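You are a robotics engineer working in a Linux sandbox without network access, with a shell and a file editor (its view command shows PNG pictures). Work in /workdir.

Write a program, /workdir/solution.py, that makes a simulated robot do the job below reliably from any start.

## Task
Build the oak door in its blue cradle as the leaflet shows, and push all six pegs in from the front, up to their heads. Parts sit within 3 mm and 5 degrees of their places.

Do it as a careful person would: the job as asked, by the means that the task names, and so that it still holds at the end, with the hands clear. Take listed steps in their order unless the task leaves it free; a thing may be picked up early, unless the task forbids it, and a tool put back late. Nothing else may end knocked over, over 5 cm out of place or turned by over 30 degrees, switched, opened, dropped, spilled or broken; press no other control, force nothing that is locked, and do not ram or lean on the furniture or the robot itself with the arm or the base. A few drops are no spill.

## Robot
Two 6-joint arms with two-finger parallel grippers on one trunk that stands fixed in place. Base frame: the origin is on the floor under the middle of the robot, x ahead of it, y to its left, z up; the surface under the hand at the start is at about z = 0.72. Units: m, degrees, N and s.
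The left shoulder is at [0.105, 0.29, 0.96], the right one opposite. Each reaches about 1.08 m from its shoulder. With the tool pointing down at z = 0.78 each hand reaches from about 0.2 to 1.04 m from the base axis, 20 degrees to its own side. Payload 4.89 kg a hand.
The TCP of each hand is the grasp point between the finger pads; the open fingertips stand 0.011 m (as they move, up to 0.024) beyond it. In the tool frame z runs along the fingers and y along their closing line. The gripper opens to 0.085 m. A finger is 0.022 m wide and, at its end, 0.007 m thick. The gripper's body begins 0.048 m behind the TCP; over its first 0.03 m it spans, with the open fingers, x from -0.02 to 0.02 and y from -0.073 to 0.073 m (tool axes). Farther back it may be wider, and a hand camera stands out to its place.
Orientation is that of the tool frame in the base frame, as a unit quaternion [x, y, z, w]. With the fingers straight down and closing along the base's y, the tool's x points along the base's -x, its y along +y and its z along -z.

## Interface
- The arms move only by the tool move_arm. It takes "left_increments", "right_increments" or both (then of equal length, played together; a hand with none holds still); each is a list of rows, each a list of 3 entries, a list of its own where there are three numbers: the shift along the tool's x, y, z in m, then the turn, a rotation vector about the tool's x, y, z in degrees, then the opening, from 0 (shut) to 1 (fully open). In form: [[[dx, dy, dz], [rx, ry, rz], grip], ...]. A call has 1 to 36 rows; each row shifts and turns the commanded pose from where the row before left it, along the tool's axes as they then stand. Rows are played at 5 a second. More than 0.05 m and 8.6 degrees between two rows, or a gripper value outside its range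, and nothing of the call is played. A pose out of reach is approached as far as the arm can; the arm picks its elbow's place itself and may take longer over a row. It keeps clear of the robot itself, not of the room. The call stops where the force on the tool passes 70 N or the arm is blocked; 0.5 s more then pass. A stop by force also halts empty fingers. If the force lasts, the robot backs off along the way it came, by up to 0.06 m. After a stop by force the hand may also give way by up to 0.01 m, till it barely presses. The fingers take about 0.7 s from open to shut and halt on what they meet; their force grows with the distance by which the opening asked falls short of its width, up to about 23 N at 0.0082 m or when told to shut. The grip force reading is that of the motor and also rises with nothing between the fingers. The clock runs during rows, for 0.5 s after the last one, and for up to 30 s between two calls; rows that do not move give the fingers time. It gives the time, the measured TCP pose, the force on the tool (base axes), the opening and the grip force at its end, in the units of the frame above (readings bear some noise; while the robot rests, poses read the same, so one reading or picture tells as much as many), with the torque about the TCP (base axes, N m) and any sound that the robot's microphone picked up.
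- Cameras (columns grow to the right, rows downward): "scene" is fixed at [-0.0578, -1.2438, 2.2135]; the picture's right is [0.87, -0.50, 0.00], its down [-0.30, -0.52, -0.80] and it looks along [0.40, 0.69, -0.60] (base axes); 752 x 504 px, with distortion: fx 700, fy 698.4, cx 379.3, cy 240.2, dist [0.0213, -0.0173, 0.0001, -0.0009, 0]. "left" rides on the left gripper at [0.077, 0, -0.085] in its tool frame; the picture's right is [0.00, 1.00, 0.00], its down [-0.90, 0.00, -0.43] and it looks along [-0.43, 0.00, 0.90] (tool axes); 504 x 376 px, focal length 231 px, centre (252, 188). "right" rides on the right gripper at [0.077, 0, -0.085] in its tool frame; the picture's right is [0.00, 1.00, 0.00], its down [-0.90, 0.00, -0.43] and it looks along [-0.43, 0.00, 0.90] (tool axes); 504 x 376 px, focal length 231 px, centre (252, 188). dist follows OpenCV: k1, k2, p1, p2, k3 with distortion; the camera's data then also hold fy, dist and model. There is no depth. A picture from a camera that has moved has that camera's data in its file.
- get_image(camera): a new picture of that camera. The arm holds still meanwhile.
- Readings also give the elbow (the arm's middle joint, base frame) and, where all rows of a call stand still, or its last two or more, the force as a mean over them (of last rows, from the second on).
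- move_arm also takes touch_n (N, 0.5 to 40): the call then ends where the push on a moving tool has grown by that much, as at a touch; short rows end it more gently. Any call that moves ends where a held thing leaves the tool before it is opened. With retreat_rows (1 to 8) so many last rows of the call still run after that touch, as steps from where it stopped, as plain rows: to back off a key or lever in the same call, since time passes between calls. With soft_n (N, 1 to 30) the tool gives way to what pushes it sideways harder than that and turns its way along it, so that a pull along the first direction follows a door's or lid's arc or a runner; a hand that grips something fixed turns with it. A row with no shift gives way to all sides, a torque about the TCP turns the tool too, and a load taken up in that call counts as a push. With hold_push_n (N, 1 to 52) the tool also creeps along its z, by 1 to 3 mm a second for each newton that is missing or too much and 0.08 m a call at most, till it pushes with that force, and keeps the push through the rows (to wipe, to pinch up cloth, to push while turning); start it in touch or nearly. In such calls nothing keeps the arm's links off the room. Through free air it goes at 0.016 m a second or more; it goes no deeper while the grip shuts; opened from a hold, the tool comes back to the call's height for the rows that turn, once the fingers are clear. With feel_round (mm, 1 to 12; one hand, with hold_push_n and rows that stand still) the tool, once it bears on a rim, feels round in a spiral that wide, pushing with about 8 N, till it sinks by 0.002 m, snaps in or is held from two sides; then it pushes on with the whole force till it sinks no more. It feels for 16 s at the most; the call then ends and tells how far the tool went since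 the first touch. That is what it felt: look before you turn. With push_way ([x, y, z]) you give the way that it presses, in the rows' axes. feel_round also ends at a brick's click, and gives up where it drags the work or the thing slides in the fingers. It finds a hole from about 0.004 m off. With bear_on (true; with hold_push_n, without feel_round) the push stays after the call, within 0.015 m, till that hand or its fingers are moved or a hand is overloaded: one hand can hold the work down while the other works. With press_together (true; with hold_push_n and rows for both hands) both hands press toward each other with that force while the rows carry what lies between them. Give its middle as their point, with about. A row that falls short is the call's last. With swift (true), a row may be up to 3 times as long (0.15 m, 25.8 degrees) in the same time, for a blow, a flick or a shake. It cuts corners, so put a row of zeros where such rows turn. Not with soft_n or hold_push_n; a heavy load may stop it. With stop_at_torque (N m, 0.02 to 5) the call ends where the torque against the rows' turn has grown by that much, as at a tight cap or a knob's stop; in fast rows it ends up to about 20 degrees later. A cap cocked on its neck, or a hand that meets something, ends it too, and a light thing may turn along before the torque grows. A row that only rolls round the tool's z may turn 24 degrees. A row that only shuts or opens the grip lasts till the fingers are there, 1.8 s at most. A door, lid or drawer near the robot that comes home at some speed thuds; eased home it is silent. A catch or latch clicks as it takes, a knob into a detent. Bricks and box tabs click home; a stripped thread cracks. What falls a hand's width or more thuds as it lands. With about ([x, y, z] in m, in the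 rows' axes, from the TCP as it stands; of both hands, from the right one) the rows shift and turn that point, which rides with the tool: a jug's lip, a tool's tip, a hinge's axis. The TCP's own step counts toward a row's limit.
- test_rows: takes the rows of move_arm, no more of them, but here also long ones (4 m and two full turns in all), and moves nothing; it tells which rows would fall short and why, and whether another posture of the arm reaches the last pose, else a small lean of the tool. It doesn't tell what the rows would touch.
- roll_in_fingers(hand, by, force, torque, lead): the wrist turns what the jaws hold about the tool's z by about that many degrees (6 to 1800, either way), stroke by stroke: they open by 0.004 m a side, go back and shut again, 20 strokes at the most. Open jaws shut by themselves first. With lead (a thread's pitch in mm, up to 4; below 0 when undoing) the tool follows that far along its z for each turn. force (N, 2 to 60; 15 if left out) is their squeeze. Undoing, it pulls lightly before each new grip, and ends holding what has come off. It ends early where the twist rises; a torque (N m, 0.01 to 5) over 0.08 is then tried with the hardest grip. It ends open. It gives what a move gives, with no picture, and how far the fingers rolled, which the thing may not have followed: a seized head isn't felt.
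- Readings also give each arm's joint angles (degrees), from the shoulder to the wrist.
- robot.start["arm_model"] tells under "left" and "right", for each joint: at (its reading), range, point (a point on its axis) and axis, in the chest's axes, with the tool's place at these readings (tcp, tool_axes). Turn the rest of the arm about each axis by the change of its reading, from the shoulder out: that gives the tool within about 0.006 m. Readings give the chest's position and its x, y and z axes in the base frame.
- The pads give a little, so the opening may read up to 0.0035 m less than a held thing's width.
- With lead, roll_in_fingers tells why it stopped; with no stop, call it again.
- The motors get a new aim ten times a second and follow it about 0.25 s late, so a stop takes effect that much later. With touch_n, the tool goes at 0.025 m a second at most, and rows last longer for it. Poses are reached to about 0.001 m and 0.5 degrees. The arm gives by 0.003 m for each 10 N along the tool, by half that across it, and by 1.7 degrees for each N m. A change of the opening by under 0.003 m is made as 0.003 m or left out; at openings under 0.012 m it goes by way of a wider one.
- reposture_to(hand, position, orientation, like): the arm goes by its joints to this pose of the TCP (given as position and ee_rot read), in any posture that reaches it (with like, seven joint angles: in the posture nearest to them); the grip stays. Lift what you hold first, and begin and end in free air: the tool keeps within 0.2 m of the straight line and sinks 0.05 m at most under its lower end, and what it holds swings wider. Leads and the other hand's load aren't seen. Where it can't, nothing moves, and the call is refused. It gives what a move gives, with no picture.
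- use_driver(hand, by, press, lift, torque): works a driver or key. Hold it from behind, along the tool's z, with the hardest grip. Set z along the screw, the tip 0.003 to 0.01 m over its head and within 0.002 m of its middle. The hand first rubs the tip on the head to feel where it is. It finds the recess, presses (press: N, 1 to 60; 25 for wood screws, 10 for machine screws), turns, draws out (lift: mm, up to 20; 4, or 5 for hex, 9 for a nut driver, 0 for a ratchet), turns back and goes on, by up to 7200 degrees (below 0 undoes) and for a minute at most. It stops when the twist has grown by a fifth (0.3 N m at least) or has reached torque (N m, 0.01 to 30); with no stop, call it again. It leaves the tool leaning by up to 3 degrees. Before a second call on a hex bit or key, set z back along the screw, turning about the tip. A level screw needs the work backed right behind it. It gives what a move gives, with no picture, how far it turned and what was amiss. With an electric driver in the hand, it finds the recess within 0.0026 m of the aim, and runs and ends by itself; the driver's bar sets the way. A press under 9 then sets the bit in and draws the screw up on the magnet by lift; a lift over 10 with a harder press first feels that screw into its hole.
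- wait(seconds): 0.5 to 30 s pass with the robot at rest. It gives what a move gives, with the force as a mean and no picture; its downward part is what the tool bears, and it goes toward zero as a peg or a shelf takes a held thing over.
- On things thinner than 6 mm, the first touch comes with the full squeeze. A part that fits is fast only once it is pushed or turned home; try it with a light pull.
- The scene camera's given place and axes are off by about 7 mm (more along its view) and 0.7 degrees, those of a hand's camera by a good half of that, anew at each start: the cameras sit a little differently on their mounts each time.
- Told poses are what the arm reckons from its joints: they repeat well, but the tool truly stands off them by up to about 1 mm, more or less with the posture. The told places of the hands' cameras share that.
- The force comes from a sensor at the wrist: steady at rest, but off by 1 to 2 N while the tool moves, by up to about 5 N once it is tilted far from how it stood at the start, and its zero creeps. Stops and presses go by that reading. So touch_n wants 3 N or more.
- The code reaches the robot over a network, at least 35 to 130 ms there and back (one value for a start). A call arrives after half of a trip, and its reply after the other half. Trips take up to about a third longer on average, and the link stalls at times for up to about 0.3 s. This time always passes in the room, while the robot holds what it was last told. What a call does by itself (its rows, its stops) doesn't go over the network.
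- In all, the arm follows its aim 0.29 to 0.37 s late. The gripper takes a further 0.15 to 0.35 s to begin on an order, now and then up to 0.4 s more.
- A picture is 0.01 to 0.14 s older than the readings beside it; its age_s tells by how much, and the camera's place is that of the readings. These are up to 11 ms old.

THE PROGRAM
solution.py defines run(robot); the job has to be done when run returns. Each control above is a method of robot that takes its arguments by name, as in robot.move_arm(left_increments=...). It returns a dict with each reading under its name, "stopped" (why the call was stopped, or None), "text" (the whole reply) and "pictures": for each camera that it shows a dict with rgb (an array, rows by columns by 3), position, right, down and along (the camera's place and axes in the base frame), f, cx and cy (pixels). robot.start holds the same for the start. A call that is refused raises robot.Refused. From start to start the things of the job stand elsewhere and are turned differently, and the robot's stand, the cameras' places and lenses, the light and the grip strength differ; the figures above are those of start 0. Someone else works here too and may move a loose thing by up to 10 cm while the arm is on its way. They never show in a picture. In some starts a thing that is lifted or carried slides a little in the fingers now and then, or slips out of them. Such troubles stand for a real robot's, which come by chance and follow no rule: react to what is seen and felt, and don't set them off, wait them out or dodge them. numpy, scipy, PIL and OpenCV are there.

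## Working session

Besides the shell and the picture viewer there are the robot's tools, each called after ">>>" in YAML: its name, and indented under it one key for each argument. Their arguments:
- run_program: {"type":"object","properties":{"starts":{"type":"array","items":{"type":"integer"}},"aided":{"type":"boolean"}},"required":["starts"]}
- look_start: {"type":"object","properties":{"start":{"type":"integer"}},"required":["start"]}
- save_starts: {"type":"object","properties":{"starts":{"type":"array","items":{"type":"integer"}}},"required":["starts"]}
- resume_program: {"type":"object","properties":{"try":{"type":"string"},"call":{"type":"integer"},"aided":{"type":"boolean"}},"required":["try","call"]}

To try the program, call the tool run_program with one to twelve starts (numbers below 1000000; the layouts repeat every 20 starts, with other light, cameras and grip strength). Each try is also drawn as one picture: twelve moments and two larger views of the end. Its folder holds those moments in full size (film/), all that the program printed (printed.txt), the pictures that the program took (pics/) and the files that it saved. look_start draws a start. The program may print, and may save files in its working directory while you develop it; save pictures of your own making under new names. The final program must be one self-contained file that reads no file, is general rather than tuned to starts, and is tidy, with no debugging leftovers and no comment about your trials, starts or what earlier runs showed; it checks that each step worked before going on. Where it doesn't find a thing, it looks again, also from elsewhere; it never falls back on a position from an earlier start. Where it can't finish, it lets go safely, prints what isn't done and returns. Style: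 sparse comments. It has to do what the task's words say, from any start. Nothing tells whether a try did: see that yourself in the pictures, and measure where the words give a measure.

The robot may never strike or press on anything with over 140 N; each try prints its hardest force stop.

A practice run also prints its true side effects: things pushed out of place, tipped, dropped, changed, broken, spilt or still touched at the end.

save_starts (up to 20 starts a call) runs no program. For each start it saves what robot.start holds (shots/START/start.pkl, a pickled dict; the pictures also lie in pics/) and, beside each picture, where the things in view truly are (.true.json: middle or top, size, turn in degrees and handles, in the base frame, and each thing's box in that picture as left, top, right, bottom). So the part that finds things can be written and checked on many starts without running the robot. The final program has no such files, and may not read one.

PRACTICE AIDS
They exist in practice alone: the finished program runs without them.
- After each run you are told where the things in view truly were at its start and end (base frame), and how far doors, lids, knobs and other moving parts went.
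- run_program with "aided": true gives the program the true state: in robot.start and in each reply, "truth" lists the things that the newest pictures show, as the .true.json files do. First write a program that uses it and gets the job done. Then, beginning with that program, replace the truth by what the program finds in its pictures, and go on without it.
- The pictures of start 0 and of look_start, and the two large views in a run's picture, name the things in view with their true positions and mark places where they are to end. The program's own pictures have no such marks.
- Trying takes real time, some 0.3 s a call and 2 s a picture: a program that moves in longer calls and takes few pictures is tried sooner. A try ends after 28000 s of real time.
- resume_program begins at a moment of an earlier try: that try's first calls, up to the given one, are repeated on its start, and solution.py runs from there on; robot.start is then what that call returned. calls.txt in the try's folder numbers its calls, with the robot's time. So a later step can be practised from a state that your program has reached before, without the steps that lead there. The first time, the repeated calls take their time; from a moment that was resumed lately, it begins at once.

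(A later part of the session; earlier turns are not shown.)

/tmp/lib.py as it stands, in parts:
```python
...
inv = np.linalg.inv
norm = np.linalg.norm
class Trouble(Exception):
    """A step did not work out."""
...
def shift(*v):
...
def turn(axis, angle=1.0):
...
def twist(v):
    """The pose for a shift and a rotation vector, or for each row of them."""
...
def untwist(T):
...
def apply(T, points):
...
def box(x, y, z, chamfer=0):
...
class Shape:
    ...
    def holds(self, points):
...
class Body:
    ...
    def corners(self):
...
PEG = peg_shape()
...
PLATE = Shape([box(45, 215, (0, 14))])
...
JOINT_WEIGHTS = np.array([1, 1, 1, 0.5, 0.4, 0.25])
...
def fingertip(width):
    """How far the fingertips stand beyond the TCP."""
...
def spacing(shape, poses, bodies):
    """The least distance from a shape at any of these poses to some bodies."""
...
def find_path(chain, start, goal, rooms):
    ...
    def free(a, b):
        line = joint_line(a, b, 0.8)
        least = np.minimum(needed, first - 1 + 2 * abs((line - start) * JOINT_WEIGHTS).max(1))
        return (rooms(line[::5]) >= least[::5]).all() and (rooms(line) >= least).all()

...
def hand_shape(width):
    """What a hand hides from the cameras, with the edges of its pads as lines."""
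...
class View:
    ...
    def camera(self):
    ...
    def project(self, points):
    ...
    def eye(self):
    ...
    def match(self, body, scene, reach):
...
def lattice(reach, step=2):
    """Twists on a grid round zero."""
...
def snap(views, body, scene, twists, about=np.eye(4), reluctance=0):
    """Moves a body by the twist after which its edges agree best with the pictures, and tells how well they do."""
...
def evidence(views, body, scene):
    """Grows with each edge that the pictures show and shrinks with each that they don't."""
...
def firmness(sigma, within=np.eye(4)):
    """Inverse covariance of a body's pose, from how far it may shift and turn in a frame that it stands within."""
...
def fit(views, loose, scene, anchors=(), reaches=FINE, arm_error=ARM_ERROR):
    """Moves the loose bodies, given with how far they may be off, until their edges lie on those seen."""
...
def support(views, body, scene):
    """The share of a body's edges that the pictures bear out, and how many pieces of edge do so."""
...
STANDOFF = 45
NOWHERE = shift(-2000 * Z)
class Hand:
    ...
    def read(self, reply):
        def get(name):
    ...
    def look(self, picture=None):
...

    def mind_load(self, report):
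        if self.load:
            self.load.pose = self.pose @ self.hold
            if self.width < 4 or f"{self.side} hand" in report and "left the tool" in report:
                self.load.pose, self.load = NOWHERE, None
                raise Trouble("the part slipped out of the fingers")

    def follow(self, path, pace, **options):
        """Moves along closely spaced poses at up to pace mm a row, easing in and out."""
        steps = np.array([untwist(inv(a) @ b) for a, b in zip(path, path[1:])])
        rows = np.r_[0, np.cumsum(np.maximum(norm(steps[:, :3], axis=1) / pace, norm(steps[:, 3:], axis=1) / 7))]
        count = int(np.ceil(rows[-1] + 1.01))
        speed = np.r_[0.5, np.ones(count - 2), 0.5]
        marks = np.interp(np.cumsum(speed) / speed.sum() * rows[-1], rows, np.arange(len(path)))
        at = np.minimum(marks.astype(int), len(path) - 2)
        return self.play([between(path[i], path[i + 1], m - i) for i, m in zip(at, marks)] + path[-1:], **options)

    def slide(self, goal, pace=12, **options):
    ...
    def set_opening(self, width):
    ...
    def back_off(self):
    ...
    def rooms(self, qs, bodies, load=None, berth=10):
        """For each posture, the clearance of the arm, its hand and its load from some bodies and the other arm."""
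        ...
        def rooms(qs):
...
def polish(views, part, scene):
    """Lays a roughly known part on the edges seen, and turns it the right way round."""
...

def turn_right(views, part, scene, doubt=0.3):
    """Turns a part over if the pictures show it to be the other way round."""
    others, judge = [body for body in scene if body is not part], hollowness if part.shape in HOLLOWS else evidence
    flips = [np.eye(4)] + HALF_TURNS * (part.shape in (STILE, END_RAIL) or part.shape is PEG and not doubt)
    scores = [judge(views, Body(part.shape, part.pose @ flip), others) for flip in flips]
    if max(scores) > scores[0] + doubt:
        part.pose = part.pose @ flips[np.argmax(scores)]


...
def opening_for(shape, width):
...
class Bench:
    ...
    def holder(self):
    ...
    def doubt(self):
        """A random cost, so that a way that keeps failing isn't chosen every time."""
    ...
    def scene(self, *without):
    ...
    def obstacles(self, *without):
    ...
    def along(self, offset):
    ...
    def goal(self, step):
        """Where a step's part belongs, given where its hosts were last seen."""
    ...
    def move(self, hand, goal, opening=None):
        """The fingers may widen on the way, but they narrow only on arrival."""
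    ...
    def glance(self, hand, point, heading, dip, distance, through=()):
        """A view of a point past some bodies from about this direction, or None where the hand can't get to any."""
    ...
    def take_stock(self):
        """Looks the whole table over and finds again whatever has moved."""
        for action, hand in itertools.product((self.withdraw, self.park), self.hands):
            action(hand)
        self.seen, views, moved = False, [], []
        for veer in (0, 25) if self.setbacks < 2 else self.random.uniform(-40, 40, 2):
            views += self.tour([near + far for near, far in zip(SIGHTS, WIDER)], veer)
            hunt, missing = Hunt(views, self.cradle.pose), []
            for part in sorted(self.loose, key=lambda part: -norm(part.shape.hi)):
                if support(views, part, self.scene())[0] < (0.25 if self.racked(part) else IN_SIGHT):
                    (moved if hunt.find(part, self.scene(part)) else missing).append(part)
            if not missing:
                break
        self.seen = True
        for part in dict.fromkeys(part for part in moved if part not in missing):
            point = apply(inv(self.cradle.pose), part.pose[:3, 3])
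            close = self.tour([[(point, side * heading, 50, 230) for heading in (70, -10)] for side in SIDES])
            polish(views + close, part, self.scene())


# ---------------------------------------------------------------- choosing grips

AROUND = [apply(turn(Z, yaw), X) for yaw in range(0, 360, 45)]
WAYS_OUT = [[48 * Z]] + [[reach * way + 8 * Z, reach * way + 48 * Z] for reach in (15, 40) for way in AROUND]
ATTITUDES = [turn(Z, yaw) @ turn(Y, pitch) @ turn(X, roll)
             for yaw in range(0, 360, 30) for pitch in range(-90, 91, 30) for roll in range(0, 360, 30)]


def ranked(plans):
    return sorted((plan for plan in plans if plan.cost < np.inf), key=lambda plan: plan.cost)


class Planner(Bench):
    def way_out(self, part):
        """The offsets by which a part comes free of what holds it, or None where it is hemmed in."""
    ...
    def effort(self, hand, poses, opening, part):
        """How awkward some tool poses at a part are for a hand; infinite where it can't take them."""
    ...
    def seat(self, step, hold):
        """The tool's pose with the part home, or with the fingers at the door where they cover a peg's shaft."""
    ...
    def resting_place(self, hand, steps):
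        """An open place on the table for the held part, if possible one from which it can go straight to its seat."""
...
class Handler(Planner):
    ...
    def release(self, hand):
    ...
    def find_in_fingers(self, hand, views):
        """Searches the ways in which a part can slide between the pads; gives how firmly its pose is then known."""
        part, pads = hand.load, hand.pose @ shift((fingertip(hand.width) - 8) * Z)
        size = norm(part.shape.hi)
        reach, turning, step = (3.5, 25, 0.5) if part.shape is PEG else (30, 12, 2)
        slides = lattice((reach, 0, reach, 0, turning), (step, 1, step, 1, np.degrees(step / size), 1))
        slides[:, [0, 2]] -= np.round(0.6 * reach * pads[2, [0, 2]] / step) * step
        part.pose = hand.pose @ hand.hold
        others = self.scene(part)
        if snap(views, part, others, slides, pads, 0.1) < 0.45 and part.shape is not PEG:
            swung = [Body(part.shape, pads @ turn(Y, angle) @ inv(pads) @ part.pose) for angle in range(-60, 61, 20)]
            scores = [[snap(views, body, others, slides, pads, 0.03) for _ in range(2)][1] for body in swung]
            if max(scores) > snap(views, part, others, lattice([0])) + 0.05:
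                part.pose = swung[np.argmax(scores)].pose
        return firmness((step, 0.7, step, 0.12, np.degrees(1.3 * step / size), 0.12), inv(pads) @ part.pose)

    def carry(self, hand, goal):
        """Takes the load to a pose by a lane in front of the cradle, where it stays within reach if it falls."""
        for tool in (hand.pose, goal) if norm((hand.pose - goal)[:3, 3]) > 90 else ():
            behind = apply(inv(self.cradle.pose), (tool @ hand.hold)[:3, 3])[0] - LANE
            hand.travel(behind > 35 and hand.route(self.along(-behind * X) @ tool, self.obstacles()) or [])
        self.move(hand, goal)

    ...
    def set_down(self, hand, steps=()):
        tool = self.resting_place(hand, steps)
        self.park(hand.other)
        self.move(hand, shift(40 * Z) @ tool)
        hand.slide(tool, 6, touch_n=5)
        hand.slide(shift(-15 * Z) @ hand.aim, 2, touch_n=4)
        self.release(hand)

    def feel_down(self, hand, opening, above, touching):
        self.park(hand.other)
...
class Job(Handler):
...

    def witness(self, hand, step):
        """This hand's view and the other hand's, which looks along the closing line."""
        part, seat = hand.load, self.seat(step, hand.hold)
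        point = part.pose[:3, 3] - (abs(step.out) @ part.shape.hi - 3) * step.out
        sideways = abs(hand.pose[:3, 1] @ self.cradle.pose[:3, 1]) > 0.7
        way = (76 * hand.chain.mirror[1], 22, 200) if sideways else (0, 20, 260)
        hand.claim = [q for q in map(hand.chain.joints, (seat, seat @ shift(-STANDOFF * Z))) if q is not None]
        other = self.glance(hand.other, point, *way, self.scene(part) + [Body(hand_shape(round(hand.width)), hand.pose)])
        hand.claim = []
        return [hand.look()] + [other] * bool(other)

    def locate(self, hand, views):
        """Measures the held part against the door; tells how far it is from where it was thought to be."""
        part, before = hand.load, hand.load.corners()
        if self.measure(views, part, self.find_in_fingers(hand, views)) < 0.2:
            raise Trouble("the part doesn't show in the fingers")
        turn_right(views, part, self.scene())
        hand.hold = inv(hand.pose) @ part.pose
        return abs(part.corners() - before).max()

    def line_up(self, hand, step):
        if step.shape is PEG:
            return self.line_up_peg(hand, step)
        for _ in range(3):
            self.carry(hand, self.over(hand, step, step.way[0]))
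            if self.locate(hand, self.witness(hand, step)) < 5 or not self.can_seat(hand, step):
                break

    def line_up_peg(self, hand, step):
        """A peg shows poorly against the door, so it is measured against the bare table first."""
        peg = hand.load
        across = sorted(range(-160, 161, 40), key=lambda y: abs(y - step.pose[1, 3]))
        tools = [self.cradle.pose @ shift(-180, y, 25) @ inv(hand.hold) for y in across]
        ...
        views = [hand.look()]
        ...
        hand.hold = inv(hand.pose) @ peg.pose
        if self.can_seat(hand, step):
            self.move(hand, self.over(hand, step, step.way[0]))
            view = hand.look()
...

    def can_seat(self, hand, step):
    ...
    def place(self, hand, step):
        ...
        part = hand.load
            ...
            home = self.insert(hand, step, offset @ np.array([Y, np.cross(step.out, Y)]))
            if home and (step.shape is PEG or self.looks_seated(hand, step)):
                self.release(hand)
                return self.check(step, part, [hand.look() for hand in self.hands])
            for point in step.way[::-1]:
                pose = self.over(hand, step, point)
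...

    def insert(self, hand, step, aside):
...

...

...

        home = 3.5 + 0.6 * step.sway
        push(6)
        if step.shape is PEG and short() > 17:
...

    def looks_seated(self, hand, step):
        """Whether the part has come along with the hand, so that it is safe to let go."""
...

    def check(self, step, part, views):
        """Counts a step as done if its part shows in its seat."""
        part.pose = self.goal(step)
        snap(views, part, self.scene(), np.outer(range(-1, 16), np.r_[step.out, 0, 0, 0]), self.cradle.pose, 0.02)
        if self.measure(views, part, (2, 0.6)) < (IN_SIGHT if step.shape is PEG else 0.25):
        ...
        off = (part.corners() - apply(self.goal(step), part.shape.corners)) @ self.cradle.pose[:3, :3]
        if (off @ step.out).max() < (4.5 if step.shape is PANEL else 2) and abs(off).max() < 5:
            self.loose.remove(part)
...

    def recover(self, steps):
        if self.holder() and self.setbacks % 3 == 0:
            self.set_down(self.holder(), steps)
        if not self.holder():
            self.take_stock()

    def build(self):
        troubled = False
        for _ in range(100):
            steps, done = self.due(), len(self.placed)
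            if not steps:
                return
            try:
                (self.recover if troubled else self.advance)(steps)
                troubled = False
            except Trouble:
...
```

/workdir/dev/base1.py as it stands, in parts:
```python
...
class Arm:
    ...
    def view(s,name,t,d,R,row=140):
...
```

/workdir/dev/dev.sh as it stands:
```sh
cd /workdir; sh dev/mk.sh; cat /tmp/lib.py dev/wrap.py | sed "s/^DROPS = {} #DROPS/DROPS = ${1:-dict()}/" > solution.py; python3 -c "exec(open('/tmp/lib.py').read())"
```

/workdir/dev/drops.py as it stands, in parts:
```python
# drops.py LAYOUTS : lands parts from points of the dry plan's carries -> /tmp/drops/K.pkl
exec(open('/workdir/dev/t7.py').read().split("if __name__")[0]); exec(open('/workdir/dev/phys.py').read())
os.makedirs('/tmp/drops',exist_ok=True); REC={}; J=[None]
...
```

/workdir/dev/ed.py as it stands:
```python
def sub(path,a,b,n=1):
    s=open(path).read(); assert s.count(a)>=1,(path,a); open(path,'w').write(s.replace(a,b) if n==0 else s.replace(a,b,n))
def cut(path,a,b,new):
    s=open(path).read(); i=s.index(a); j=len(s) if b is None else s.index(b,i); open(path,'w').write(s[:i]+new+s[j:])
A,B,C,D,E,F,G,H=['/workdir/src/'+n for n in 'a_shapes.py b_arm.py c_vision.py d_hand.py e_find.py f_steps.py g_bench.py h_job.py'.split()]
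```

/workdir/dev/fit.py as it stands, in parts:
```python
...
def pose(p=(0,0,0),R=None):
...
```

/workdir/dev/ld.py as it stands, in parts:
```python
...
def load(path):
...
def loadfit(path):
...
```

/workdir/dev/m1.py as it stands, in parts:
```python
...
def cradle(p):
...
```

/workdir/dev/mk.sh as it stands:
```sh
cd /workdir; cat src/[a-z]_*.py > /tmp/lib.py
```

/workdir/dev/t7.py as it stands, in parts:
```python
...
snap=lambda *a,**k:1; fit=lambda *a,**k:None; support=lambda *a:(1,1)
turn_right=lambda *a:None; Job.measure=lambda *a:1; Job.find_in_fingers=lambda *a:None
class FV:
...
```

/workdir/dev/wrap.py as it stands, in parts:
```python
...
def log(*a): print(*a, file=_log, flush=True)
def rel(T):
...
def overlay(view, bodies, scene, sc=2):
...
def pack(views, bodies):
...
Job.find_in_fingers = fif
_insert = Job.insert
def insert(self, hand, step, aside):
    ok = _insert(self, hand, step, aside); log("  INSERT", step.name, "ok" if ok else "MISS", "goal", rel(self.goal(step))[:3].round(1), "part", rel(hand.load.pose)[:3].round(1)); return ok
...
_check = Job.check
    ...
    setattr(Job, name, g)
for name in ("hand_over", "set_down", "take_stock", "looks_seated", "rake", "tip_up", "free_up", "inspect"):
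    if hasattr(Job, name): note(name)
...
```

```bash
cd /workdir && cp -r src /tmp/src_v8 && cat > /tmp/e1.py <<'EOF'
exec(open('/workdir/dev/ed.py').read())
# A
cut(D,'    def mind_load(self, report):','    def follow(','''    def mind_load(self, report):
        """A part that slips may be caught again by a thinner end as the fingers close."""
        if not self.load:
            return
        slipped = f"{self.side} hand" in report and "left the tool" in report
        if slipped:
            self.read(self.robot.wait(seconds=1.5))
        self.load.pose = self.pose @ self.hold
        if self.width < 4:
            self.load.pose, self.load = NOWHERE, None
            raise Trouble("the part slipped out of the fingers")
        if slipped:
            raise Trouble("the part slipped in the fingers")

''')
# D
sub(B,'first - 1 + 2 * abs((line - start) * JOINT_WEIGHTS).max(1))','first - 2 + abs((line - start) * JOINT_WEIGHTS).max(1))')
# B
sub(E,'''def turn_right(views''','''def trace_peg(view, peg):
    """Swings a held peg until its ends lie on the steps of brightness seen from above; tells how clear they are."""
    marks, weights = [(19.5, 0, 2.1), (-2.5, 4.3, 5), (-2.5, -4.3, 5), (-19.5, 2, -5), (-19.5, -2, -5)], (2, 0.5, 0.5, -1, -1)
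    sharp, soft = (cv2.GaussianBlur(view.image[..., 1], (0, 0), blur) for blur in (0.7, 4))
    rise = np.tanh(cv2.Sobel(sharp, -1, 0, 1) / (1.5 * soft + 15))
    head = shift(apply(peg.pose, -11 * X) - view.eye()) @ view.camera()
    slides = lattice((0, 6, 0, 25), (1, 0.2, 1, 0.5, 1, 1))
    poses = head @ twist(slides) @ inv(head) @ peg.pose
    seen = cv2.remap(rise, view.project(apply(poses, marks)).astype(np.float32), None, cv2.INTER_CUBIC) @ weights
    best = (seen - 0.3 * norm(slides / (1, 6, 1, 25, 1, 1), axis=1)).argmax()
    peg.pose = poses[best]
    return seen[best]


def turn_right(views''')
cut(H,'        size = norm(part.shape.hi)\n        reach, turning, step','    def carry(','''        step = np.degrees(2 / norm(part.shape.hi))
        slides = lattice((30, 0, 30, 0, 12), (2, 1, 2, 1, step, 1))
        slides[:, [0, 2]] -= 2 * np.round(9 * pads[2, [0, 2]])
        part.pose = hand.pose @ hand.hold
        others = self.scene(part)
        if snap(views, part, others, slides, pads, 0.1) < 0.45:
            swung = [Body(part.shape, pads @ turn(Y, angle) @ inv(pads) @ part.pose) for angle in range(-60, 61, 20)]
            scores = [[snap(views, body, others, slides, pads, 0.03) for _ in range(2)][1] for body in swung]
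            if max(scores) > snap(views, part, others, lattice([0])) + 0.05:
                part.pose = swung[np.argmax(scores)].pose
        return firmness((2, 0.7, 2, 0.12, 1.3 * step, 0.12), inv(pads) @ part.pose)

''')
cut(H,'        across = sorted(range(-160, 161, 40)','        if self.can_seat(hand, step):\n            self.move','''        spots = [self.cradle.pose @ shift(x, step.pose[1, 3] + y, 25)
                 for x, y in sorted(itertools.product((-180, -130, -230), range(-320, 321, 40)), key=lambda p: abs(p[1]))]
        bare = [T @ inv(hand.hold) for T in spots if spacing(PEG, [T], self.scene(peg)) > 40]
        easy = next((T for T in bare if self.effort(hand, [T], 20, peg) < 5 + self.doubt()), None)
        if easy is None:
            raise Trouble("there is no bare table to look at the peg against")
        self.move(hand, easy)
        if trace_peg(hand.look(), peg) < 2:
            raise Trouble("the peg doesn't show in the fingers")
        hand.hold = inv(hand.pose) @ peg.pose
''')
# witness / recover
cut(H,'    def witness(self, hand, step):','    def locate(','''    def witness(self, hand, point):
        """This hand's view of a point of its load and the other hand's, which looks along the closing line."""
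        sideways = abs(hand.pose[:3, 1] @ self.cradle.pose[:3, 1]) > 0.7
        way = (76 * hand.chain.mirror[1], 22, 200) if sideways else (0, 20, 260)
        screens = self.scene(hand.load) + [Body(hand_shape(round(hand.width)), hand.pose)]
        other = self.glance(hand.other, point, *way, screens)
        hand.claim = []
        return [hand.look()] + [other] * bool(other)

''')
sub(H,'''            if self.locate(hand, self.witness(hand, step)) < 5 or not self.can_seat(hand, step):
''','''            seat = self.seat(step, hand.hold)
            hand.claim = [q for q in map(hand.chain.joints, (seat, seat @ shift(-STANDOFF * Z))) if q is not None]
            foot = hand.load.pose[:3, 3] - (abs(step.out) @ step.shape.hi - 3) * step.out
            if self.locate(hand, self.witness(hand, foot)) < 5 or not self.can_seat(hand, step):
''')
cut(H,'    def recover(self, steps):','    def build(','''    def recover(self, steps):
        """Finds out how things stand after a setback; a part that keeps giving trouble is put down."""
        hand = self.holder()
        if hand:
            part, around = hand.load, self.obstacles(hand.load)
            if min(spacing(part.shape, [part.pose], around), hand.rooms([hand.angles], around)[0]) < 5:
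                hand.slide(shift(25 * Z) @ hand.aim, 4, touch_n=6)
            if self.setbacks % 3 == 0:
                self.set_down(hand, steps)
            elif part.shape is not PEG:
                self.locate(hand, self.witness(hand, part.pose[:3, 3]))
        if not self.holder():
            self.take_stock()

''')
# C
sub(H,'''            if home and (step.shape is PEG or self.looks_seated(hand, step)):
                self.release(hand)
                return self.check(step, part, [hand.look() for hand in self.hands])
''','''            if home and step.shape is PEG:
                return self.check(step, part, self.press_home(hand, step))
            if home and self.looks_seated(hand, step):
                self.release(hand)
                return self.check(step, part)
''')
sub(H,'''        home = 3.5 + 0.6 * step.sway
''','''        home = 9.5 if step.shape is PEG else 3.5
''')
sub(H,'''    def looks_seated(self''','''    def press_home(self, hand, step):
        """Lets go of a peg in its hole and presses on it with the shut fingertips; tells whether it feels home."""
        hand.load, out = None, self.along(step.out)[:3, 3]
        hand.set_opening(opening_for(PEG, hand.width))
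        corner = min(apply(hand.aim, box(11, 0, fingertip(0))), key=out.dot)
        home = shift(apply(self.goal(step), PEG.lo * X) - corner) @ hand.aim
        hand.slide(shift(16 * out) @ home, 6)
        hand.set_opening(0)
        for force in (14, 24):
            stopped = hand.slide(shift(-(10 + step.sway) * out) @ home, 2.5, touch_n=force)
            proud = out @ (hand.pose - home)[:3, 3] + step.sway
            if proud < 2.5 + step.sway / 5:
                break
        hand.slide(shift(8 * out) @ home, 4)
        hand.back_off()
        return bool(stopped) and proud < 2.5 + step.sway / 5

    def looks_seated(self''')
sub(H,'''    def check(self, step, part, views):
        """Counts a step as done if its part shows in its seat."""
        part.pose = self.goal(step)
''','''    def check(self, step, part, felt=True):
        """Counts a step as done if its part shows in its seat."""
        part.pose, views = self.goal(step), [hand.look() for hand in self.hands]
''')
sub(H,'''        if (off @ step.out).max() < (4.5''','''        if felt and (off @ step.out).max() < (4.5''')
# E
sub(H,'''        hand.slide(shift(-15 * Z) @ hand.aim, 2, touch_n=4)
        self.release(hand)
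''','''        hand.slide(shift(-15 * Z) @ hand.aim, 2, touch_n=4)
        part.pose = shift((self.cradle.pose[2, 3] - part.corners()[:, 2].min()) * Z) @ part.pose
        self.release(hand)
''')
sub(H,'''        tool = self.resting_place(hand, steps)
''','''        part, tool = hand.load, self.resting_place(hand, steps)
''')
sub(G,'''            polish(views + close, part, self.scene())
''','''            polish(views + close, part, self.scene())
            if part.shape is PEG and abs(part.pose[2, 0]) < 0.7:
                self.lay_flat(close or views, part)

    def lay_flat(self, views, peg):
        """A fallen peg rests on one face of its head, and level where it has nothing to lean on."""
        local = inv(self.cradle.pose) @ peg.pose
        heading = turn(Z, np.degrees(np.arctan2(local[1, 0], local[0, 0])))
        height = 5 + 11.6 * PLATE.holds(apply(local, [-11 * X]) * (1, 1, 0))[0]
        flat = self.cradle.pose @ shift(*local[:2, 3], height) @ heading
        if local[2, 3] < height + 7 and spacing(PEG, [shift(2 * Z) @ flat], self.scene(peg)) > 1:
            peg.pose = flat
            snap(views, peg, self.scene(), lattice((4, 4, 0, 0, 0, 12), (0.5, 0.5, 1, 1, 1, 2)), flat, 0.02)
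            fit(views, {peg: (1, 1, 0.01, 0.01, 0.01, 3)}, self.scene(), arm_error=(0.3, 0.05))
        else:
            peg.pose = self.cradle.pose @ shift(local[:3, 3]) @ heading @ turn(Y, -np.degrees(np.arcsin(local[2, 0])))
''')
EOF
python3 /tmp/e1.py && cat dev/ld.py && ls runs/028_start87 | head -80 && grep -n "HUNT\|take_stock" runs/028_start87/log.txt | head -40
```

```text
exec(open('/tmp/lib.py').read())
import pickle,time,sys,glob,json,os
sys.path.insert(0,'/workdir/dev'); from show import tile
np.set_printoptions(suppress=True,linewidth=200,precision=2)
OFF={0:(0,0),1:(-50,-250),15:(-50,-250),2:(-50,-50),11:(-50,-50),3:(0,-100),4:(0,-500),5:(-150,50),13:(0,-200),19:(0,-200),**{k:(-50,-150) for k in (6,10,16,17)}}
def trueC(k):
    o=OFF.get(k%20,(0,0)); return shift(890+o[0],350+o[1],720)
def load(path):
    D=pickle.load(open(path,'rb')); mounts={}; views=[]
    for d in D:
        m=mounts.setdefault(d['side'],Body(None,d['mount']))
        views.append(View(dict(rgb=d['rgb'],f=d['f'],cx=d['c'][0]+.5,cy=d['c'][1]+.5),m,[Body(hand_shape(d.get('w',(85,85))[i]),p) for i,p in enumerate(d['hands'])]))
    return views,mounts
def draw(view,bodies,sc=2,crop=(0,0,504,300),scene=None):
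    im=cv2.resize(view.image.astype(np.uint8)[:,:,::-1],None,fx=sc,fy=sc,interpolation=cv2.INTER_CUBIC)
    for b in bodies:
        P=apply(b.pose,b.shape.points); D=b.shape.steps@b.pose[:3,:3].T
        ok=view.shows(P,scene or bodies) if b is not view.hand else np.ones(len(P),bool)
        a,c=[(view.project(P[ok]+q*.3*D[ok])+.5)*sc-.5 for q in (-1,1)]
        for p,q in zip(a,c): cv2.line(im,tuple((p*16).astype(int)),tuple((q*16).astype(int)),(0,255,0),1,cv2.LINE_AA,4)
    return cv2.rotate(im[int(crop[1]*sc):int(crop[3]*sc),int(crop[0]*sc):int(crop[2]*sc)],cv2.ROTATE_180)
def loadfit(path):
    d=pickle.load(open(path,'rb')); M={}
    V=[View(dict(rgb=v['rgb'],f=v['f'],cx=v['c'][0]+.5,cy=v['c'][1]+.5),M.setdefault(v['side'],Body(None,v['mount'])),[Body(hand_shape(w),p) for w,p in zip(v['w'],v['hands'])]) for v in d['views']]
    return V,[Body(globals()[n] if n else None,p) for n,p in d['bodies']],d
def zoom(view,bodies,scene,centre,half=(55,40),sc=6):
    im=cv2.resize(view.image.astype(np.uint8)[:,:,::-1],None,fx=sc,fy=sc,interpolation=cv2.INTER_CUBIC)
    for i,b in enumerate(bodies):
        P,D=view.outline(b,scene); a,c=[(view.project(P+q*.25*D)+.5)*sc-.5 for q in (-1,1)]
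        for p,q in zip(a,c): cv2.line(im,tuple((p*16).astype(int)),tuple((q*16).astype(int)),(0,255,0) if i==0 else (255,255,0),1,cv2.LINE_AA,4)
    c=view.project(centre)*sc
    return cv2.rotate(cv2.getRectSubPix(im,(int(2*half[0]*sc),int(2*half[1]*sc)),tuple(map(float,c))),cv2.ROTATE_180)
def loadstate(run,call=None,robot=None):
    k=int(run.split('start')[1])%20; f=sorted(glob.glob(f'/workdir/runs/{run}/state*.pkl'))
    st=pickle.load(open(f[-1] if call is None else f'/workdir/runs/{run}/state{call:03d}.pkl','rb'))
    class R: pass
    r=R(); r.start=pickle.load(open(f'/workdir/shots/{k}/start.pkl','rb')); job=Job(r); job.seen=True; job.cradle.pose=np.array(st['cradle'])
    mk=lambda L:[Body(globals()[n],np.array(p)) for n,p in L]
    job.loose,job.racks=mk(st['loose']),mk(st['racks']); job.placed={s:Body(s.shape,np.array(st['placed'][s.name])) for s in STEPS if s.name in st['placed']}
    for h,d in zip(job.hands,st['hands']):
        h.mount.pose=np.array(d['mount']); h.aim=h.pose=np.array(d['aim']); h.opening=d['opening']; h.width=max(h.opening,10); h.brink=d['brink']; h.angles=h.chain.joints(h.pose)
        if d['load'] is not None: h.load=job.loose[d['load']]; h.hold=np.array(d['hold'])
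    return job
calls.txt
film
film.png
fit001.pkl
fit001_0.jpg
fit001_1.jpg
fit002.pkl
fit002_0.jpg
fit002_1.jpg
fit003.pkl
fit003_0.jpg
fit003_1.jpg
fit004.pkl
fit004_0.jpg
fit004_1.jpg
fit005.pkl
fit005_0.jpg
fit005_1.jpg
fit006.pkl
fit006_0.jpg
fit006_1.jpg
fit007.pkl
fit007_0.jpg
fit007_1.jpg
fit008.pkl
fit008_0.jpg
fit009.pkl
fit009_0.jpg
fit010.pkl
fit010_0.jpg
fit010_1.jpg
fit011.pkl
fit011_0.jpg
fit011_1.jpg
fit012.pkl
fit012_0.jpg
fit012_1.jpg
fit013.pkl
fit013_0.jpg
fit013_1.jpg
fit014.pkl
fit014_0.jpg
fit015.pkl
fit015_0.jpg
fit015_1.jpg
fit016.pkl
fit016_0.jpg
fit016_1.jpg
fit017.pkl
fit017_0.jpg
fit017_1.jpg
fit018.pkl
fit018_0.jpg
fit019.pkl
fit019_0.jpg
fit019_1.jpg
fit020.pkl
fit020_0.jpg
fit020_1.jpg
fit021.pkl
fit021_0.jpg
fit021_1.jpg
fit022.pkl
fit022_0.jpg
fit023.pkl
fit023_0.jpg
fit023_1.jpg
fit024.pkl
fit024_0.jpg
fit024_1.jpg
fit025.pkl
fit025_0.jpg
fit025_1.jpg
fit026.pkl
fit026_0.jpg
fit026_1.jpg
fit027.pkl
fit027_0.jpg
fit028.pkl
fit028_0.jpg
26:== take_stock real 90s
41:  HUNT stile True tour 2 [-144.   21.   12.] up [-1.    0.   -0.01] sup 0.61 agree 0.78
124:== take_stock real 268s
139:  HUNT end True tour 4 [-48. 157.  72.] up [ 0.68 -0.   -0.73] sup 0.74 agree 0.74
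285:== take_stock real 459s
299:  HUNT panel True tour 6 [-56. -73.  60.] up [0.6 0.  0.8] sup 0.59 agree 0.86
492:== take_stock real 737s
507:  HUNT peg True tour 8 [-169.   -9.    6.] up [-0.01 -0.09 -1.  ] sup 0.76 agree 0.47
524:== take_stock real 794s
539:  HUNT peg True tour 10 [-82. -45.   6.] up [ 0.03 -0.68  0.73] sup 0.68 agree 0.18
607:== take_stock real 899s
622:  HUNT peg True tour 12 [-163. -192.    6.] up [0.01 0.57 0.82] sup 0.62 agree 0.65
729:== take_stock real 1076s
746:== take_stock real 1098s
763:== take_stock real 1119s
780:== take_stock real 1142s
797:== take_stock real 1162s
813:== take_stock real 1183s
830:== take_stock real 1203s
847:== take_stock real 1223s
864:== take_stock real 1243s
```

```bash
cd /workdir && sh dev/mk.sh && export OMP_NUM_THREADS=1 OPENBLAS_NUM_THREADS=1 && cat > dev/lf.py <<'EOF'
exec(open('/workdir/dev/ld.py').read())
import re
for run in sorted(glob.glob('/workdir/runs/028_*')+glob.glob('/workdir/runs/029_*')):
    for l in open(run+'/log.txt'):
        m=re.match(r'  HUNT peg True tour (\d+) \[(.*?)\]',l)
        if not m: continue
        n=int(m[1]); at=np.array(m[2].split(),float)
        if not os.path.exists(f'{run}/tour{n+1}.pkl'): continue
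        V0,_,_=loadfit(f'{run}/tour{n}.pkl'); V,B,d=loadfit(f'{run}/tour{n+1}.pkl')
        if len(V)>4 or not d['truth']: continue
        C=B[0].pose; peg=min((b for b in B if b.shape is PEG),key=lambda b:norm(apply(inv(C),b.pose[:3,3])-at))
        T=d['truth']; T=T['things'] if isinstance(T,dict) else T
        t=min((t for t in T if 'peg' in t['name']),key=lambda t:norm(np.array(t['centre'])*1000-peg.pose[:3,3])); c=np.array(t['centre'])*1000
        polish(V0+V,peg,B); a=peg.pose
        class J(Job):
            def __init__(s): pass
            def scene(s,*w): return [b for b in B if b not in w]
        j=J(); j.cradle=B[0]
        e0=evidence(V,peg,B)
        if abs(a[2,0])<.7: j.lay_flat(V,peg)
        yaw=lambda T:np.degrees(np.arctan2(T[1,0],T[0,0]))
        print(run[-7:],n,'true',apply(inv(C),c).round(0),'%.0f %.0f'%(t['yaw'],t['tilt']),'err',(a[:3,3]-c).round(1),'%.0f'%yaw(a),a[2,:3],'->',(peg.pose[:3,3]-c).round(1),'%.0f'%yaw(peg.pose),'ev %.0f %.0f sup %.2f'%(e0,evidence(V,peg,B),support(V,peg,B)[0]))
EOF
python3 dev/lf.py
```

```text
start44 2 true [-190.   -2.    6.] -70 180 err [-0.6  0.1 -0.1] -160 [-0.  0.  1.] -> [ 0.6  0.1 -1.1] -160 ev 229 227 sup 0.59
start44 4 true [-195.  176.    6.] 3 90 err [-0.8 -0.9 -0.3] 3 [ 0.   -1.    0.03] -> [ 0.  -1.  -1.1] 3 ev 270 272 sup 0.65
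start83 4 true [-190.  160.   20.] -84 90 err [-0.1 -0.1  1. ] 128 [1. 0. 0.] -> [-0.1 -0.1  1. ] 128 ev 252 252 sup 0.72
start87 8 true [-168.   -7.    6.] 121 90 err [-0.6 -1.2  0.6] -64 [-0.   -0.04 -1.  ] -> [-0.1 -0.8 -0.6] -63 ev 276 273 sup 0.63
start87 10 true [-81. -44.   6.] 137 90 err [-1.  -0.9  1.1] -44 [ 0.    0.61 -0.79] -> [ 0.1 -0.4 -0.6] -44 ev 195 248 sup 0.51
start87 12 true [-162. -190.    6.] -44 90 err [-0.7 -1.1  0.6] -50 [ 0.02 -0.78 -0.62] -> [ 0.2 -0.8 -0.6] -50 ev 175 227 sup 0.53
```

```bash
cd /workdir && export OMP_NUM_THREADS=1 OPENBLAS_NUM_THREADS=1 && cat > /tmp/e2.py <<'EOF'
exec(open('/workdir/dev/ed.py').read())
sub(G,'height = 5 + 11.6','height = 5.5 + 11.6')
W='/workdir/dev/wrap.py'
sub(W,'''def check(self, step, part, views):
    _check(self, step, part, views);''','''def check(self, step, part, *a):
    _check(self, step, part, *a);''')
sub(W,'''_insert = Job.insert
''','''_trace = trace_peg
def trace_peg(view, peg):
    _n["fit"] += 1; b = peg.pose; data = pack([view], [peg] + _n["job"].scene(peg)); data.update(truth=_n.get("truth")); pickle.dump(data, open("fit%03d.pkl" % _n["fit"], "wb"))
    s = _trace(view, peg); cv2.imwrite("fit%03d_0.jpg" % _n["fit"], overlay(view, [peg], [peg]))
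    log("  trace%03d score %.2f" % (_n["fit"], s), rel(peg.pose).round(1), "moved", untwist(inv(b) @ peg.pose).round(1)); return s
_press = Job.press_home
def press_home(self, hand, step):
    _n["press"] = step; ok = _press(self, hand, step); _n["press"] = None; log("  PRESS", step.name, "ok" if ok else "BAD"); return ok
Job.press_home = press_home
_slide = Hand.slide
def slide(self, goal, *a, **o):
    st = _slide(self, goal, *a, **o); step = _n.get("press")
    if step and o:
        job = _n["job"]; out = job.along(step.out)[:3, 3]; c = min(apply(self.pose, box(11, 0, fingertip(0))), key=out.dot)
        log("  felt", step.name, o["touch_n"], (c - apply(job.goal(step), PEG.lo * X)).round(1), "F", self.force.round(1))
    return st
Hand.slide = slide
_insert = Job.insert
''')
sub(W,'"free_up", "inspect")','"free_up", "recover")')
T='/workdir/dev/t7.py'
sub(T,'turn_right=lambda','trace_peg=lambda *a:9; Job.press_home=lambda s,h,st:(s.release(h),True)[1]\nturn_right=lambda')
EOF
python3 /tmp/e2.py && sh dev/dev.sh && python3 dev/t7.py 0 1 2 3 4 5 6 13
```

```text
0 l0.0 | l0.0 | l2.2 | l0.0 | l2.1 | l6.6 | l1.1 | l2.4 | l2.4 | l2.4 | l2.4 | l2.6 | l2.7 | 18.8
1 l0.0 | l0.0 | l2.9 | l0.0 | l4.7 | r4.4 | l1.0 | l2.9 | r2.8 | r2.4 | l3.3 | r2.8 | r2.4 | 18.8
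2 l0.0 | l0.0 | l2.4 | l0.0 | l0.1 | l2.5 | l0.0 | l2.4 | l2.4 | l2.5 | l2.6 | l2.7 | l2.8 | 19.2
3 l0.0 | l0.0 | l3.6 | l0.0 | l3.7 | r0.6 >l4.3 | l1.8 | l2.4 | l2.5 | l2.6 | l2.8 | l2.9 | l3.0 | 24.4
4 r0.3 | l0.0 | r6.7 | l2.0 | r6.3 | r3.0 | r2.1 | r2.5 | r2.4 | r2.4 | r2.5 | r2.4 | r2.4 | 23.5
5 l0.0 | l0.0 | l1.1 | l0.0 | l0.0 | l0.0 | l0.0 | l2.6 | l2.4 | l2.4 | l2.4 | l2.4 | l2.5 | 24.1
6 l1.2 | l0.0 | l3.3 | l0.0 | l1.6 | l6.6 | l0.0 | l2.5 | l2.7 | r2.6 | l2.9 | l3.1 | r2.6 | 16.0
13 l2.1 | l0.0 | l4.4 | l0.0 | l7.2 | r0.5 >l6.8 | l2.1 | l2.7 | l2.8 | r2.4 | l3.1 | l3.2 | r2.4 | 17.2
```

>>> run_program:
  starts: [84,88,87,44,91,83]
  aided: true

```text
start 84: the program ran to its end; ended at 743 s after 358 calls; force stops 0; side effects: none; picture: runs/029_start84/film.png
truly, at the start (base frame, m): grooved door stile middle [0.767, -0.119, 0.742], turned -91.0 degrees; grooved door stile middle [0.677, -0.142, 0.742], turned -85.0 degrees; end door rail middle [0.71, 0.14, 0.823], turned -90.0 degrees; centre door rail middle [0.91, 0.14, 0.823], turned -90.0 degrees; end door rail middle [0.81, 0.14, 0.823], turned -90.0 degrees; raised door panel middle [0.84, -0.47, 0.798], turned -90.0 degrees; raised door panel middle [0.92, -0.47, 0.798], turned -90.0 degrees; square headed peg middle [0.741, -0.385, 0.753], turned -90.0 degrees; square headed peg middle [0.741, -0.423, 0.753], turned -90.0 degrees; square headed peg middle [0.741, -0.461, 0.753], turned -90.0 degrees; square headed peg middle [0.741, -0.499, 0.753], turned -90.0 degrees; square headed peg middle [0.741, -0.537, 0.753], turned -90.0 degrees; square headed peg middle [0.741, -0.575, 0.753], turned -90.0 degrees
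truly, at the end (base frame, m): grooved door stile middle [0.89, -0.15, 0.792], turned 90.0 degrees; grooved door stile middle [0.89, -0.15, 0.967], turned 90.0 degrees; end door rail middle [0.89, 0.008, 0.88], turned -90.0 degrees; centre door rail middle [0.89, -0.15, 0.88], turned -90.0 degrees; end door rail middle [0.89, -0.307, 0.88], turned 90.0 degrees; raised door panel middle [0.89, -0.072, 0.879], turned 90.0 degrees; raised door panel middle [0.89, -0.228, 0.879], turned 90.0 degrees; square headed peg middle [0.882, 0.007, 0.798], turned -89.0 degrees; square headed peg middle [0.882, -0.15, 0.798], turned -90.0 degrees; square headed peg middle [0.882, -0.307, 0.798], turned -90.0 degrees; square headed peg middle [0.882, 0.008, 0.962], turned -89.0 degrees; square headed peg middle [0.882, -0.149, 0.962], turned -90.0 degrees; square headed peg middle [0.882, -0.307, 0.962], turned -90.0 degrees
The door is built and all six pegs are in.

start 88: the program ran to its end; ended at 792 s after 344 calls; force stops 0; side effects: none; picture: runs/029_start88/film.png
truly, at the start (base frame, m): grooved door stile middle [0.769, 0.382, 0.742], turned -87.0 degrees; grooved door stile middle [0.655, 0.363, 0.742], turned -84.0 degrees; end door rail middle [0.71, 0.64, 0.823], turned -90.0 degrees; centre door rail middle [0.91, 0.64, 0.823], turned -90.0 degrees; end door rail middle [0.81, 0.64, 0.823], turned -90.0 degrees; raised door panel middle [0.84, 0.03, 0.798], turned -90.0 degrees; raised door panel middle [0.92, 0.03, 0.798], turned -90.0 degrees; square headed peg middle [0.741, 0.115, 0.753], turned -90.0 degrees; square headed peg middle [0.741, 0.077, 0.753], turned -90.0 degrees; square headed peg middle [0.741, 0.039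, 0.753], turned -90.0 degrees; square headed peg middle [0.741, 0.001, 0.753], turned -90.0 degrees; square headed peg middle [0.741, -0.037, 0.753], turned -90.0 degrees; square headed peg middle [0.741, -0.075, 0.753], turned -90.0 degrees
truly, at the end (base frame, m): grooved door stile middle [0.89, 0.351, 0.792], turned -90.0 degrees; grooved door stile middle [0.89, 0.351, 0.967], turned 90.0 degrees; end door rail middle [0.89, 0.508, 0.88], turned -90.0 degrees; centre door rail middle [0.89, 0.35, 0.88], turned -90.0 degrees; end door rail middle [0.89, 0.193, 0.88], turned 90.0 degrees; raised door panel middle [0.89, 0.43, 0.879], turned 90.0 degrees; raised door panel middle [0.89, 0.27, 0.879], turned -90.0 degrees; square headed peg middle [0.882, 0.508, 0.798], turned -91.0 degrees; square headed peg middle [0.882, 0.351, 0.798], turned -91.0 degrees; square headed peg middle [0.882, 0.193, 0.798], turned -91.0 degrees; square headed peg middle [0.882, 0.508, 0.962], turned -90.0 degrees; square headed peg middle [0.882, 0.351, 0.962], turned -91.0 degrees; square headed peg middle [0.882, 0.193, 0.962], turned -90.0 degrees
The door is built and all six pegs are in.

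start 87: the program ran to its end; ended at 1033 s after 451 calls; force stops 0; side effects: none; picture: runs/029_start87/film.png
truly, at the start (base frame, m): grooved door stile middle [0.78, 0.378, 0.742], turned -96.0 degrees; grooved door stile middle [0.705, 0.324, 0.742], turned -93.0 degrees; end door rail middle [0.71, 0.64, 0.823], turned -90.0 degrees; centre door rail middle [0.91, 0.64, 0.823], turned -90.0 degrees; end door rail middle [0.81, 0.64, 0.823], turned -90.0 degrees; raised door panel middle [0.84, 0.03, 0.798], turned -90.0 degrees; raised door panel middle [0.92, 0.03, 0.798], turned -90.0 degrees; square headed peg middle [0.741, 0.115, 0.753], turned -90.0 degrees; square headed peg middle [0.741, 0.077, 0.753], turned -90.0 degrees; square headed peg middle [0.741, 0.039, 0.753], turned -90.0 degrees; square headed peg middle [0.741, 0.001, 0.753], turned -90.0 degrees; square headed peg middle [0.741, -0.037, 0.753], turned -90.0 degrees; square headed peg middle [0.741, -0.075, 0.753], turned -90.0 degrees
truly, at the end (base frame, m): grooved door stile middle [0.89, 0.349, 0.792], turned -90.0 degrees; grooved door stile middle [0.89, 0.349, 0.967], turned 90.0 degrees; end door rail middle [0.89, 0.507, 0.88], turned -90.0 degrees; centre door rail middle [0.89, 0.349, 0.88], turned -90.0 degrees; end door rail middle [0.89, 0.191, 0.88], turned 90.0 degrees; raised door panel middle [0.89, 0.428, 0.879], turned 90.0 degrees; raised door panel middle [0.89, 0.269, 0.879], turned -90.0 degrees; square headed peg middle [0.882, 0.507, 0.798], turned -90.0 degrees; square headed peg middle [0.882, 0.349, 0.798], turned -90.0 degrees; square headed peg middle [0.882, 0.191, 0.798], turned -89.0 degrees; square headed peg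 middle [0.882, 0.507, 0.962], turned -92.0 degrees; square headed peg middle [0.882, 0.349, 0.962], turned -90.0 degrees; square headed peg middle [0.882, 0.192, 0.962], turned -90.0 degrees
The door is built and all six pegs are in.

start 44: the program ran to its end; ended at 1180 s after 539 calls; force stops 0; side effects: none; picture: runs/029_start44/film.png
truly, at the start (base frame, m): grooved door stile middle [0.767, -0.119, 0.742], turned -91.0 degrees; grooved door stile middle [0.677, -0.142, 0.742], turned -85.0 degrees; end door rail middle [0.71, 0.14, 0.823], turned -90.0 degrees; centre door rail middle [0.91, 0.14, 0.823], turned -90.0 degrees; end door rail middle [0.81, 0.14, 0.823], turned -90.0 degrees; raised door panel middle [0.84, -0.47, 0.798], turned -90.0 degrees; raised door panel middle [0.92, -0.47, 0.798], turned -90.0 degrees; square headed peg middle [0.741, -0.385, 0.753], turned -90.0 degrees; square headed peg middle [0.741, -0.423, 0.753], turned -90.0 degrees; square headed peg middle [0.741, -0.461, 0.753], turned -90.0 degrees; square headed peg middle [0.741, -0.499, 0.753], turned -90.0 degrees; square headed peg middle [0.741, -0.537, 0.753], turned -90.0 degrees; square headed peg middle [0.741, -0.575, 0.753], turned -90.0 degrees
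truly, at the end (base frame, m): grooved door stile middle [0.89, -0.151, 0.967], turned -90.0 degrees; grooved door stile middle [0.89, -0.15, 0.792], turned -90.0 degrees; end door rail middle [0.89, 0.007, 0.88], turned -90.0 degrees; centre door rail middle [0.89, -0.151, 0.88], turned -90.0 degrees; end door rail middle [0.89, -0.308, 0.88], turned 90.0 degrees; raised door panel middle [0.89, -0.23, 0.879], turned 90.0 degrees; raised door panel middle [0.89, -0.073, 0.879], turned -90.0 degrees; square headed peg middle [0.882, 0.008, 0.798], turned -91.0 degrees; square headed peg middle [0.882, -0.15, 0.798], turned -90.0 degrees; square headed peg middle [0.882, -0.308, 0.798], turned -90.0 degrees; square headed peg middle [0.882, 0.007, 0.962], turned -90.0 degrees; square headed peg middle [0.882, -0.151, 0.962], turned -89.0 degrees; square headed peg middle [0.882, -0.308, 0.962], turned -90.0 degrees
The door is built and all six pegs are in.

start 91: the program ran to its end; ended at 1029 s after 463 calls; force stops 0; side effects: none; picture: runs/029_start91/film.png
truly, at the start (base frame, m): grooved door stile middle [0.748, 0.276, 0.742], turned -100.0 degrees; grooved door stile middle [0.625, 0.219, 0.742], turned -84.0 degrees; end door rail middle [0.66, 0.59, 0.823], turned -90.0 degrees; centre door rail middle [0.86, 0.59, 0.823], turned -90.0 degrees; end door rail middle [0.76, 0.59, 0.823], turned -90.0 degrees; raised door panel middle [0.79, -0.02, 0.798], turned -90.0 degrees; raised door panel middle [0.87, -0.02, 0.798], turned -90.0 degrees; square headed peg middle [0.691, 0.065, 0.753], turned -90.0 degrees; square headed peg middle [0.691, 0.027, 0.753], turned -90.0 degrees; square headed peg middle [0.691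, -0.011, 0.753], turned -90.0 degrees; square headed peg middle [0.691, -0.049, 0.753], turned -90.0 degrees; square headed peg middle [0.691, -0.087, 0.753], turned -90.0 degrees; square headed peg middle [0.691, -0.125, 0.753], turned -90.0 degrees
truly, at the end (base frame, m): grooved door stile middle [0.84, 0.3, 0.792], turned -90.0 degrees; grooved door stile middle [0.84, 0.3, 0.967], turned -90.0 degrees; end door rail middle [0.84, 0.458, 0.88], turned -90.0 degrees; centre door rail middle [0.84, 0.3, 0.88], turned -90.0 degrees; end door rail middle [0.84, 0.142, 0.88], turned 90.0 degrees; raised door panel middle [0.84, 0.38, 0.879], turned -90.0 degrees; raised door panel middle [0.84, 0.22, 0.879], turned -90.0 degrees; square headed peg middle [0.832, 0.457, 0.798], turned -90.0 degrees; square headed peg middle [0.832, 0.3, 0.798], turned -90.0 degrees; square headed peg middle [0.832, 0.143, 0.798], turned -91.0 degrees; square headed peg middle [0.832, 0.457, 0.962], turned -89.0 degrees; square headed peg middle [0.832, 0.3, 0.962], turned -89.0 degrees; square headed peg middle [0.832, 0.142, 0.962], turned -90.0 degrees
The door is built and all six pegs are in.

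start 83: the program ran to its end; ended at 1935 s after 890 calls; force stops 0; side effects: none; picture: runs/029_start83/film.png
truly, at the start (base frame, m): grooved door stile middle [0.799, 0.225, 0.742], turned -98.0 degrees; grooved door stile middle [0.707, 0.282, 0.742], turned -89.0 degrees; end door rail middle [0.71, 0.54, 0.823], turned -90.0 degrees; centre door rail middle [0.91, 0.54, 0.823], turned -90.0 degrees; end door rail middle [0.81, 0.54, 0.823], turned -90.0 degrees; raised door panel middle [0.84, -0.07, 0.798], turned -90.0 degrees; raised door panel middle [0.92, -0.07, 0.798], turned -90.0 degrees; square headed peg middle [0.741, 0.015, 0.753], turned -90.0 degrees; square headed peg middle [0.741, -0.023, 0.753], turned -90.0 degrees; square headed peg middle [0.741, -0.061, 0.753], turned -90.0 degrees; square headed peg middle [0.741, -0.099, 0.753], turned -90.0 degrees; square headed peg middle [0.741, -0.137, 0.753], turned -90.0 degrees; square headed peg middle [0.741, -0.175, 0.753], turned -90.0 degrees
truly, at the end (base frame, m): grooved door stile middle [0.89, 0.251, 0.792], turned -90.0 degrees; grooved door stile middle [0.89, 0.251, 0.967], turned 90.0 degrees; end door rail middle [0.89, 0.409, 0.88], turned -90.0 degrees; centre door rail middle [0.89, 0.251, 0.88], turned -90.0 degrees; end door rail middle [0.89, 0.093, 0.88], turned 90.0 degrees; raised door panel middle [0.89, 0.33, 0.879], turned -90.0 degrees; raised door panel middle [0.89, 0.173, 0.879], turned -90.0 degrees; square headed peg middle [0.873, 0.406, 0.751], turned -122.0 degrees; square headed peg middle [0.882, 0.409, 0.798], turned -91.0 degrees; square headed peg middle [0.882, 0.251, 0.798], turned -90.0 degrees; square headed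 peg middle [0.882, 0.093, 0.798], turned -90.0 degrees; square headed peg middle [0.882, 0.409, 0.962], turned -91.0 degrees; square headed peg middle [0.882, 0.251, 0.962], turned -90.0 degrees
Stopped: no hand can take a part for the upper right peg
Not done: upper right peg
```

```bash
cd /workdir; bash dev/sum2.sh runs/029_*; grep -h "felt" runs/029_*/log.txt | awk '{print $2, $5, $6,$7,$8,$9}' | sed 's/\[ */[/' | sort | awk '{k=$1" "$2; printf "%s%s ", (k!=l? "\n" k ": ":""), $3; l=k}'; echo; grep -h "trace" runs/029_*/log.txt | awk '{printf "%s ", $3}'
```

```text
## runs/029_start44 done real 739s
 NATURAL #33 lost at [-110 -1 150] None of 5  |H stile [-142 -2 11] |pick stile r c0.0 w22 |ho |ho
 NATURAL #278 lost at [-144 128 158] None of 12  |H stile [-115 61 23] |pick stile r c2.1 w22
 NATURAL #427 lost at [-154 165 103] None of 13  |H peg [-161 160 5] |pick peg l c8.5 w10
  placed 13
## runs/029_start83 done real 1179s
 |ho
 NATURAL #202 lost at [-37 6 323] None of 7  |H stile [-71 5 8] |!!no hand can take a part for  |H stile [-78 6 16] |!!no hand can take a part for  |!!no hand can take a part for  |!!no hand can take a part for  |H stile [-80 4 18] |pick stile r c4.4 w45 |!!the fingers didn't close on  |H stile [-99 6 12] |pick stile r c4.7 w45 |ho |BAD |MISS |MISS |BAD |!!the lower left peg doesn't s |H peg NO[-7 157 78] |H peg [-18
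  placed 12
## runs/029_start84 done real 452s
  placed 13
## runs/029_start87 done real 618s
 NATURAL #55 lost at [-114 157 268] None of 9  |H end [-46 159 72] |pick end l c2.1 w45 |!!the part isn't where it was |H end [-73 159 57] |MISS
  placed 13
## runs/029_start88 done real 465s
  placed 13
## runs/029_start91 done real 606s
 NATURAL #105 lost at [-113 0 266] None of 14  |H centre [-107 124 11] |pick centre l c0.0 w45 |ho |ho
 NATURAL #356 lost at [-130 165 130] None of 13  |H peg [-146 159 5] |pick peg l c8.5 w10
  placed 13

lower 14: [1.1 [1.4 [1.4 [1.4 [1.5 [1.5 [1.6 [1.6 [1.6 [1.9 [1.9 [2. [2. [2. [2.2 [2.2 [2.3 [2.4 [2.4 [9.9 
upper 14: [10.5 [10.8 [10.9 [10.9 [10.9 [11. [11. [11.1 [11.1 [11.1 [11.5 [11.5 [11.6 [11.6 [11.6 [12.2 [12.4 
4.37 4.46 4.38 4.41 5.13 4.53 4.23 4.16 3.53 4.50 3.85 4.43 4.26 4.85 4.35 4.22 4.26 4.40 4.31 4.26 4.37 4.19 4.74 4.77 4.75 4.65 4.72 4.70 4.41 4.68 4.49 4.43 4.71 4.49 4.62 4.83 4.61 4.85 4.41 4.60 4.42 
```

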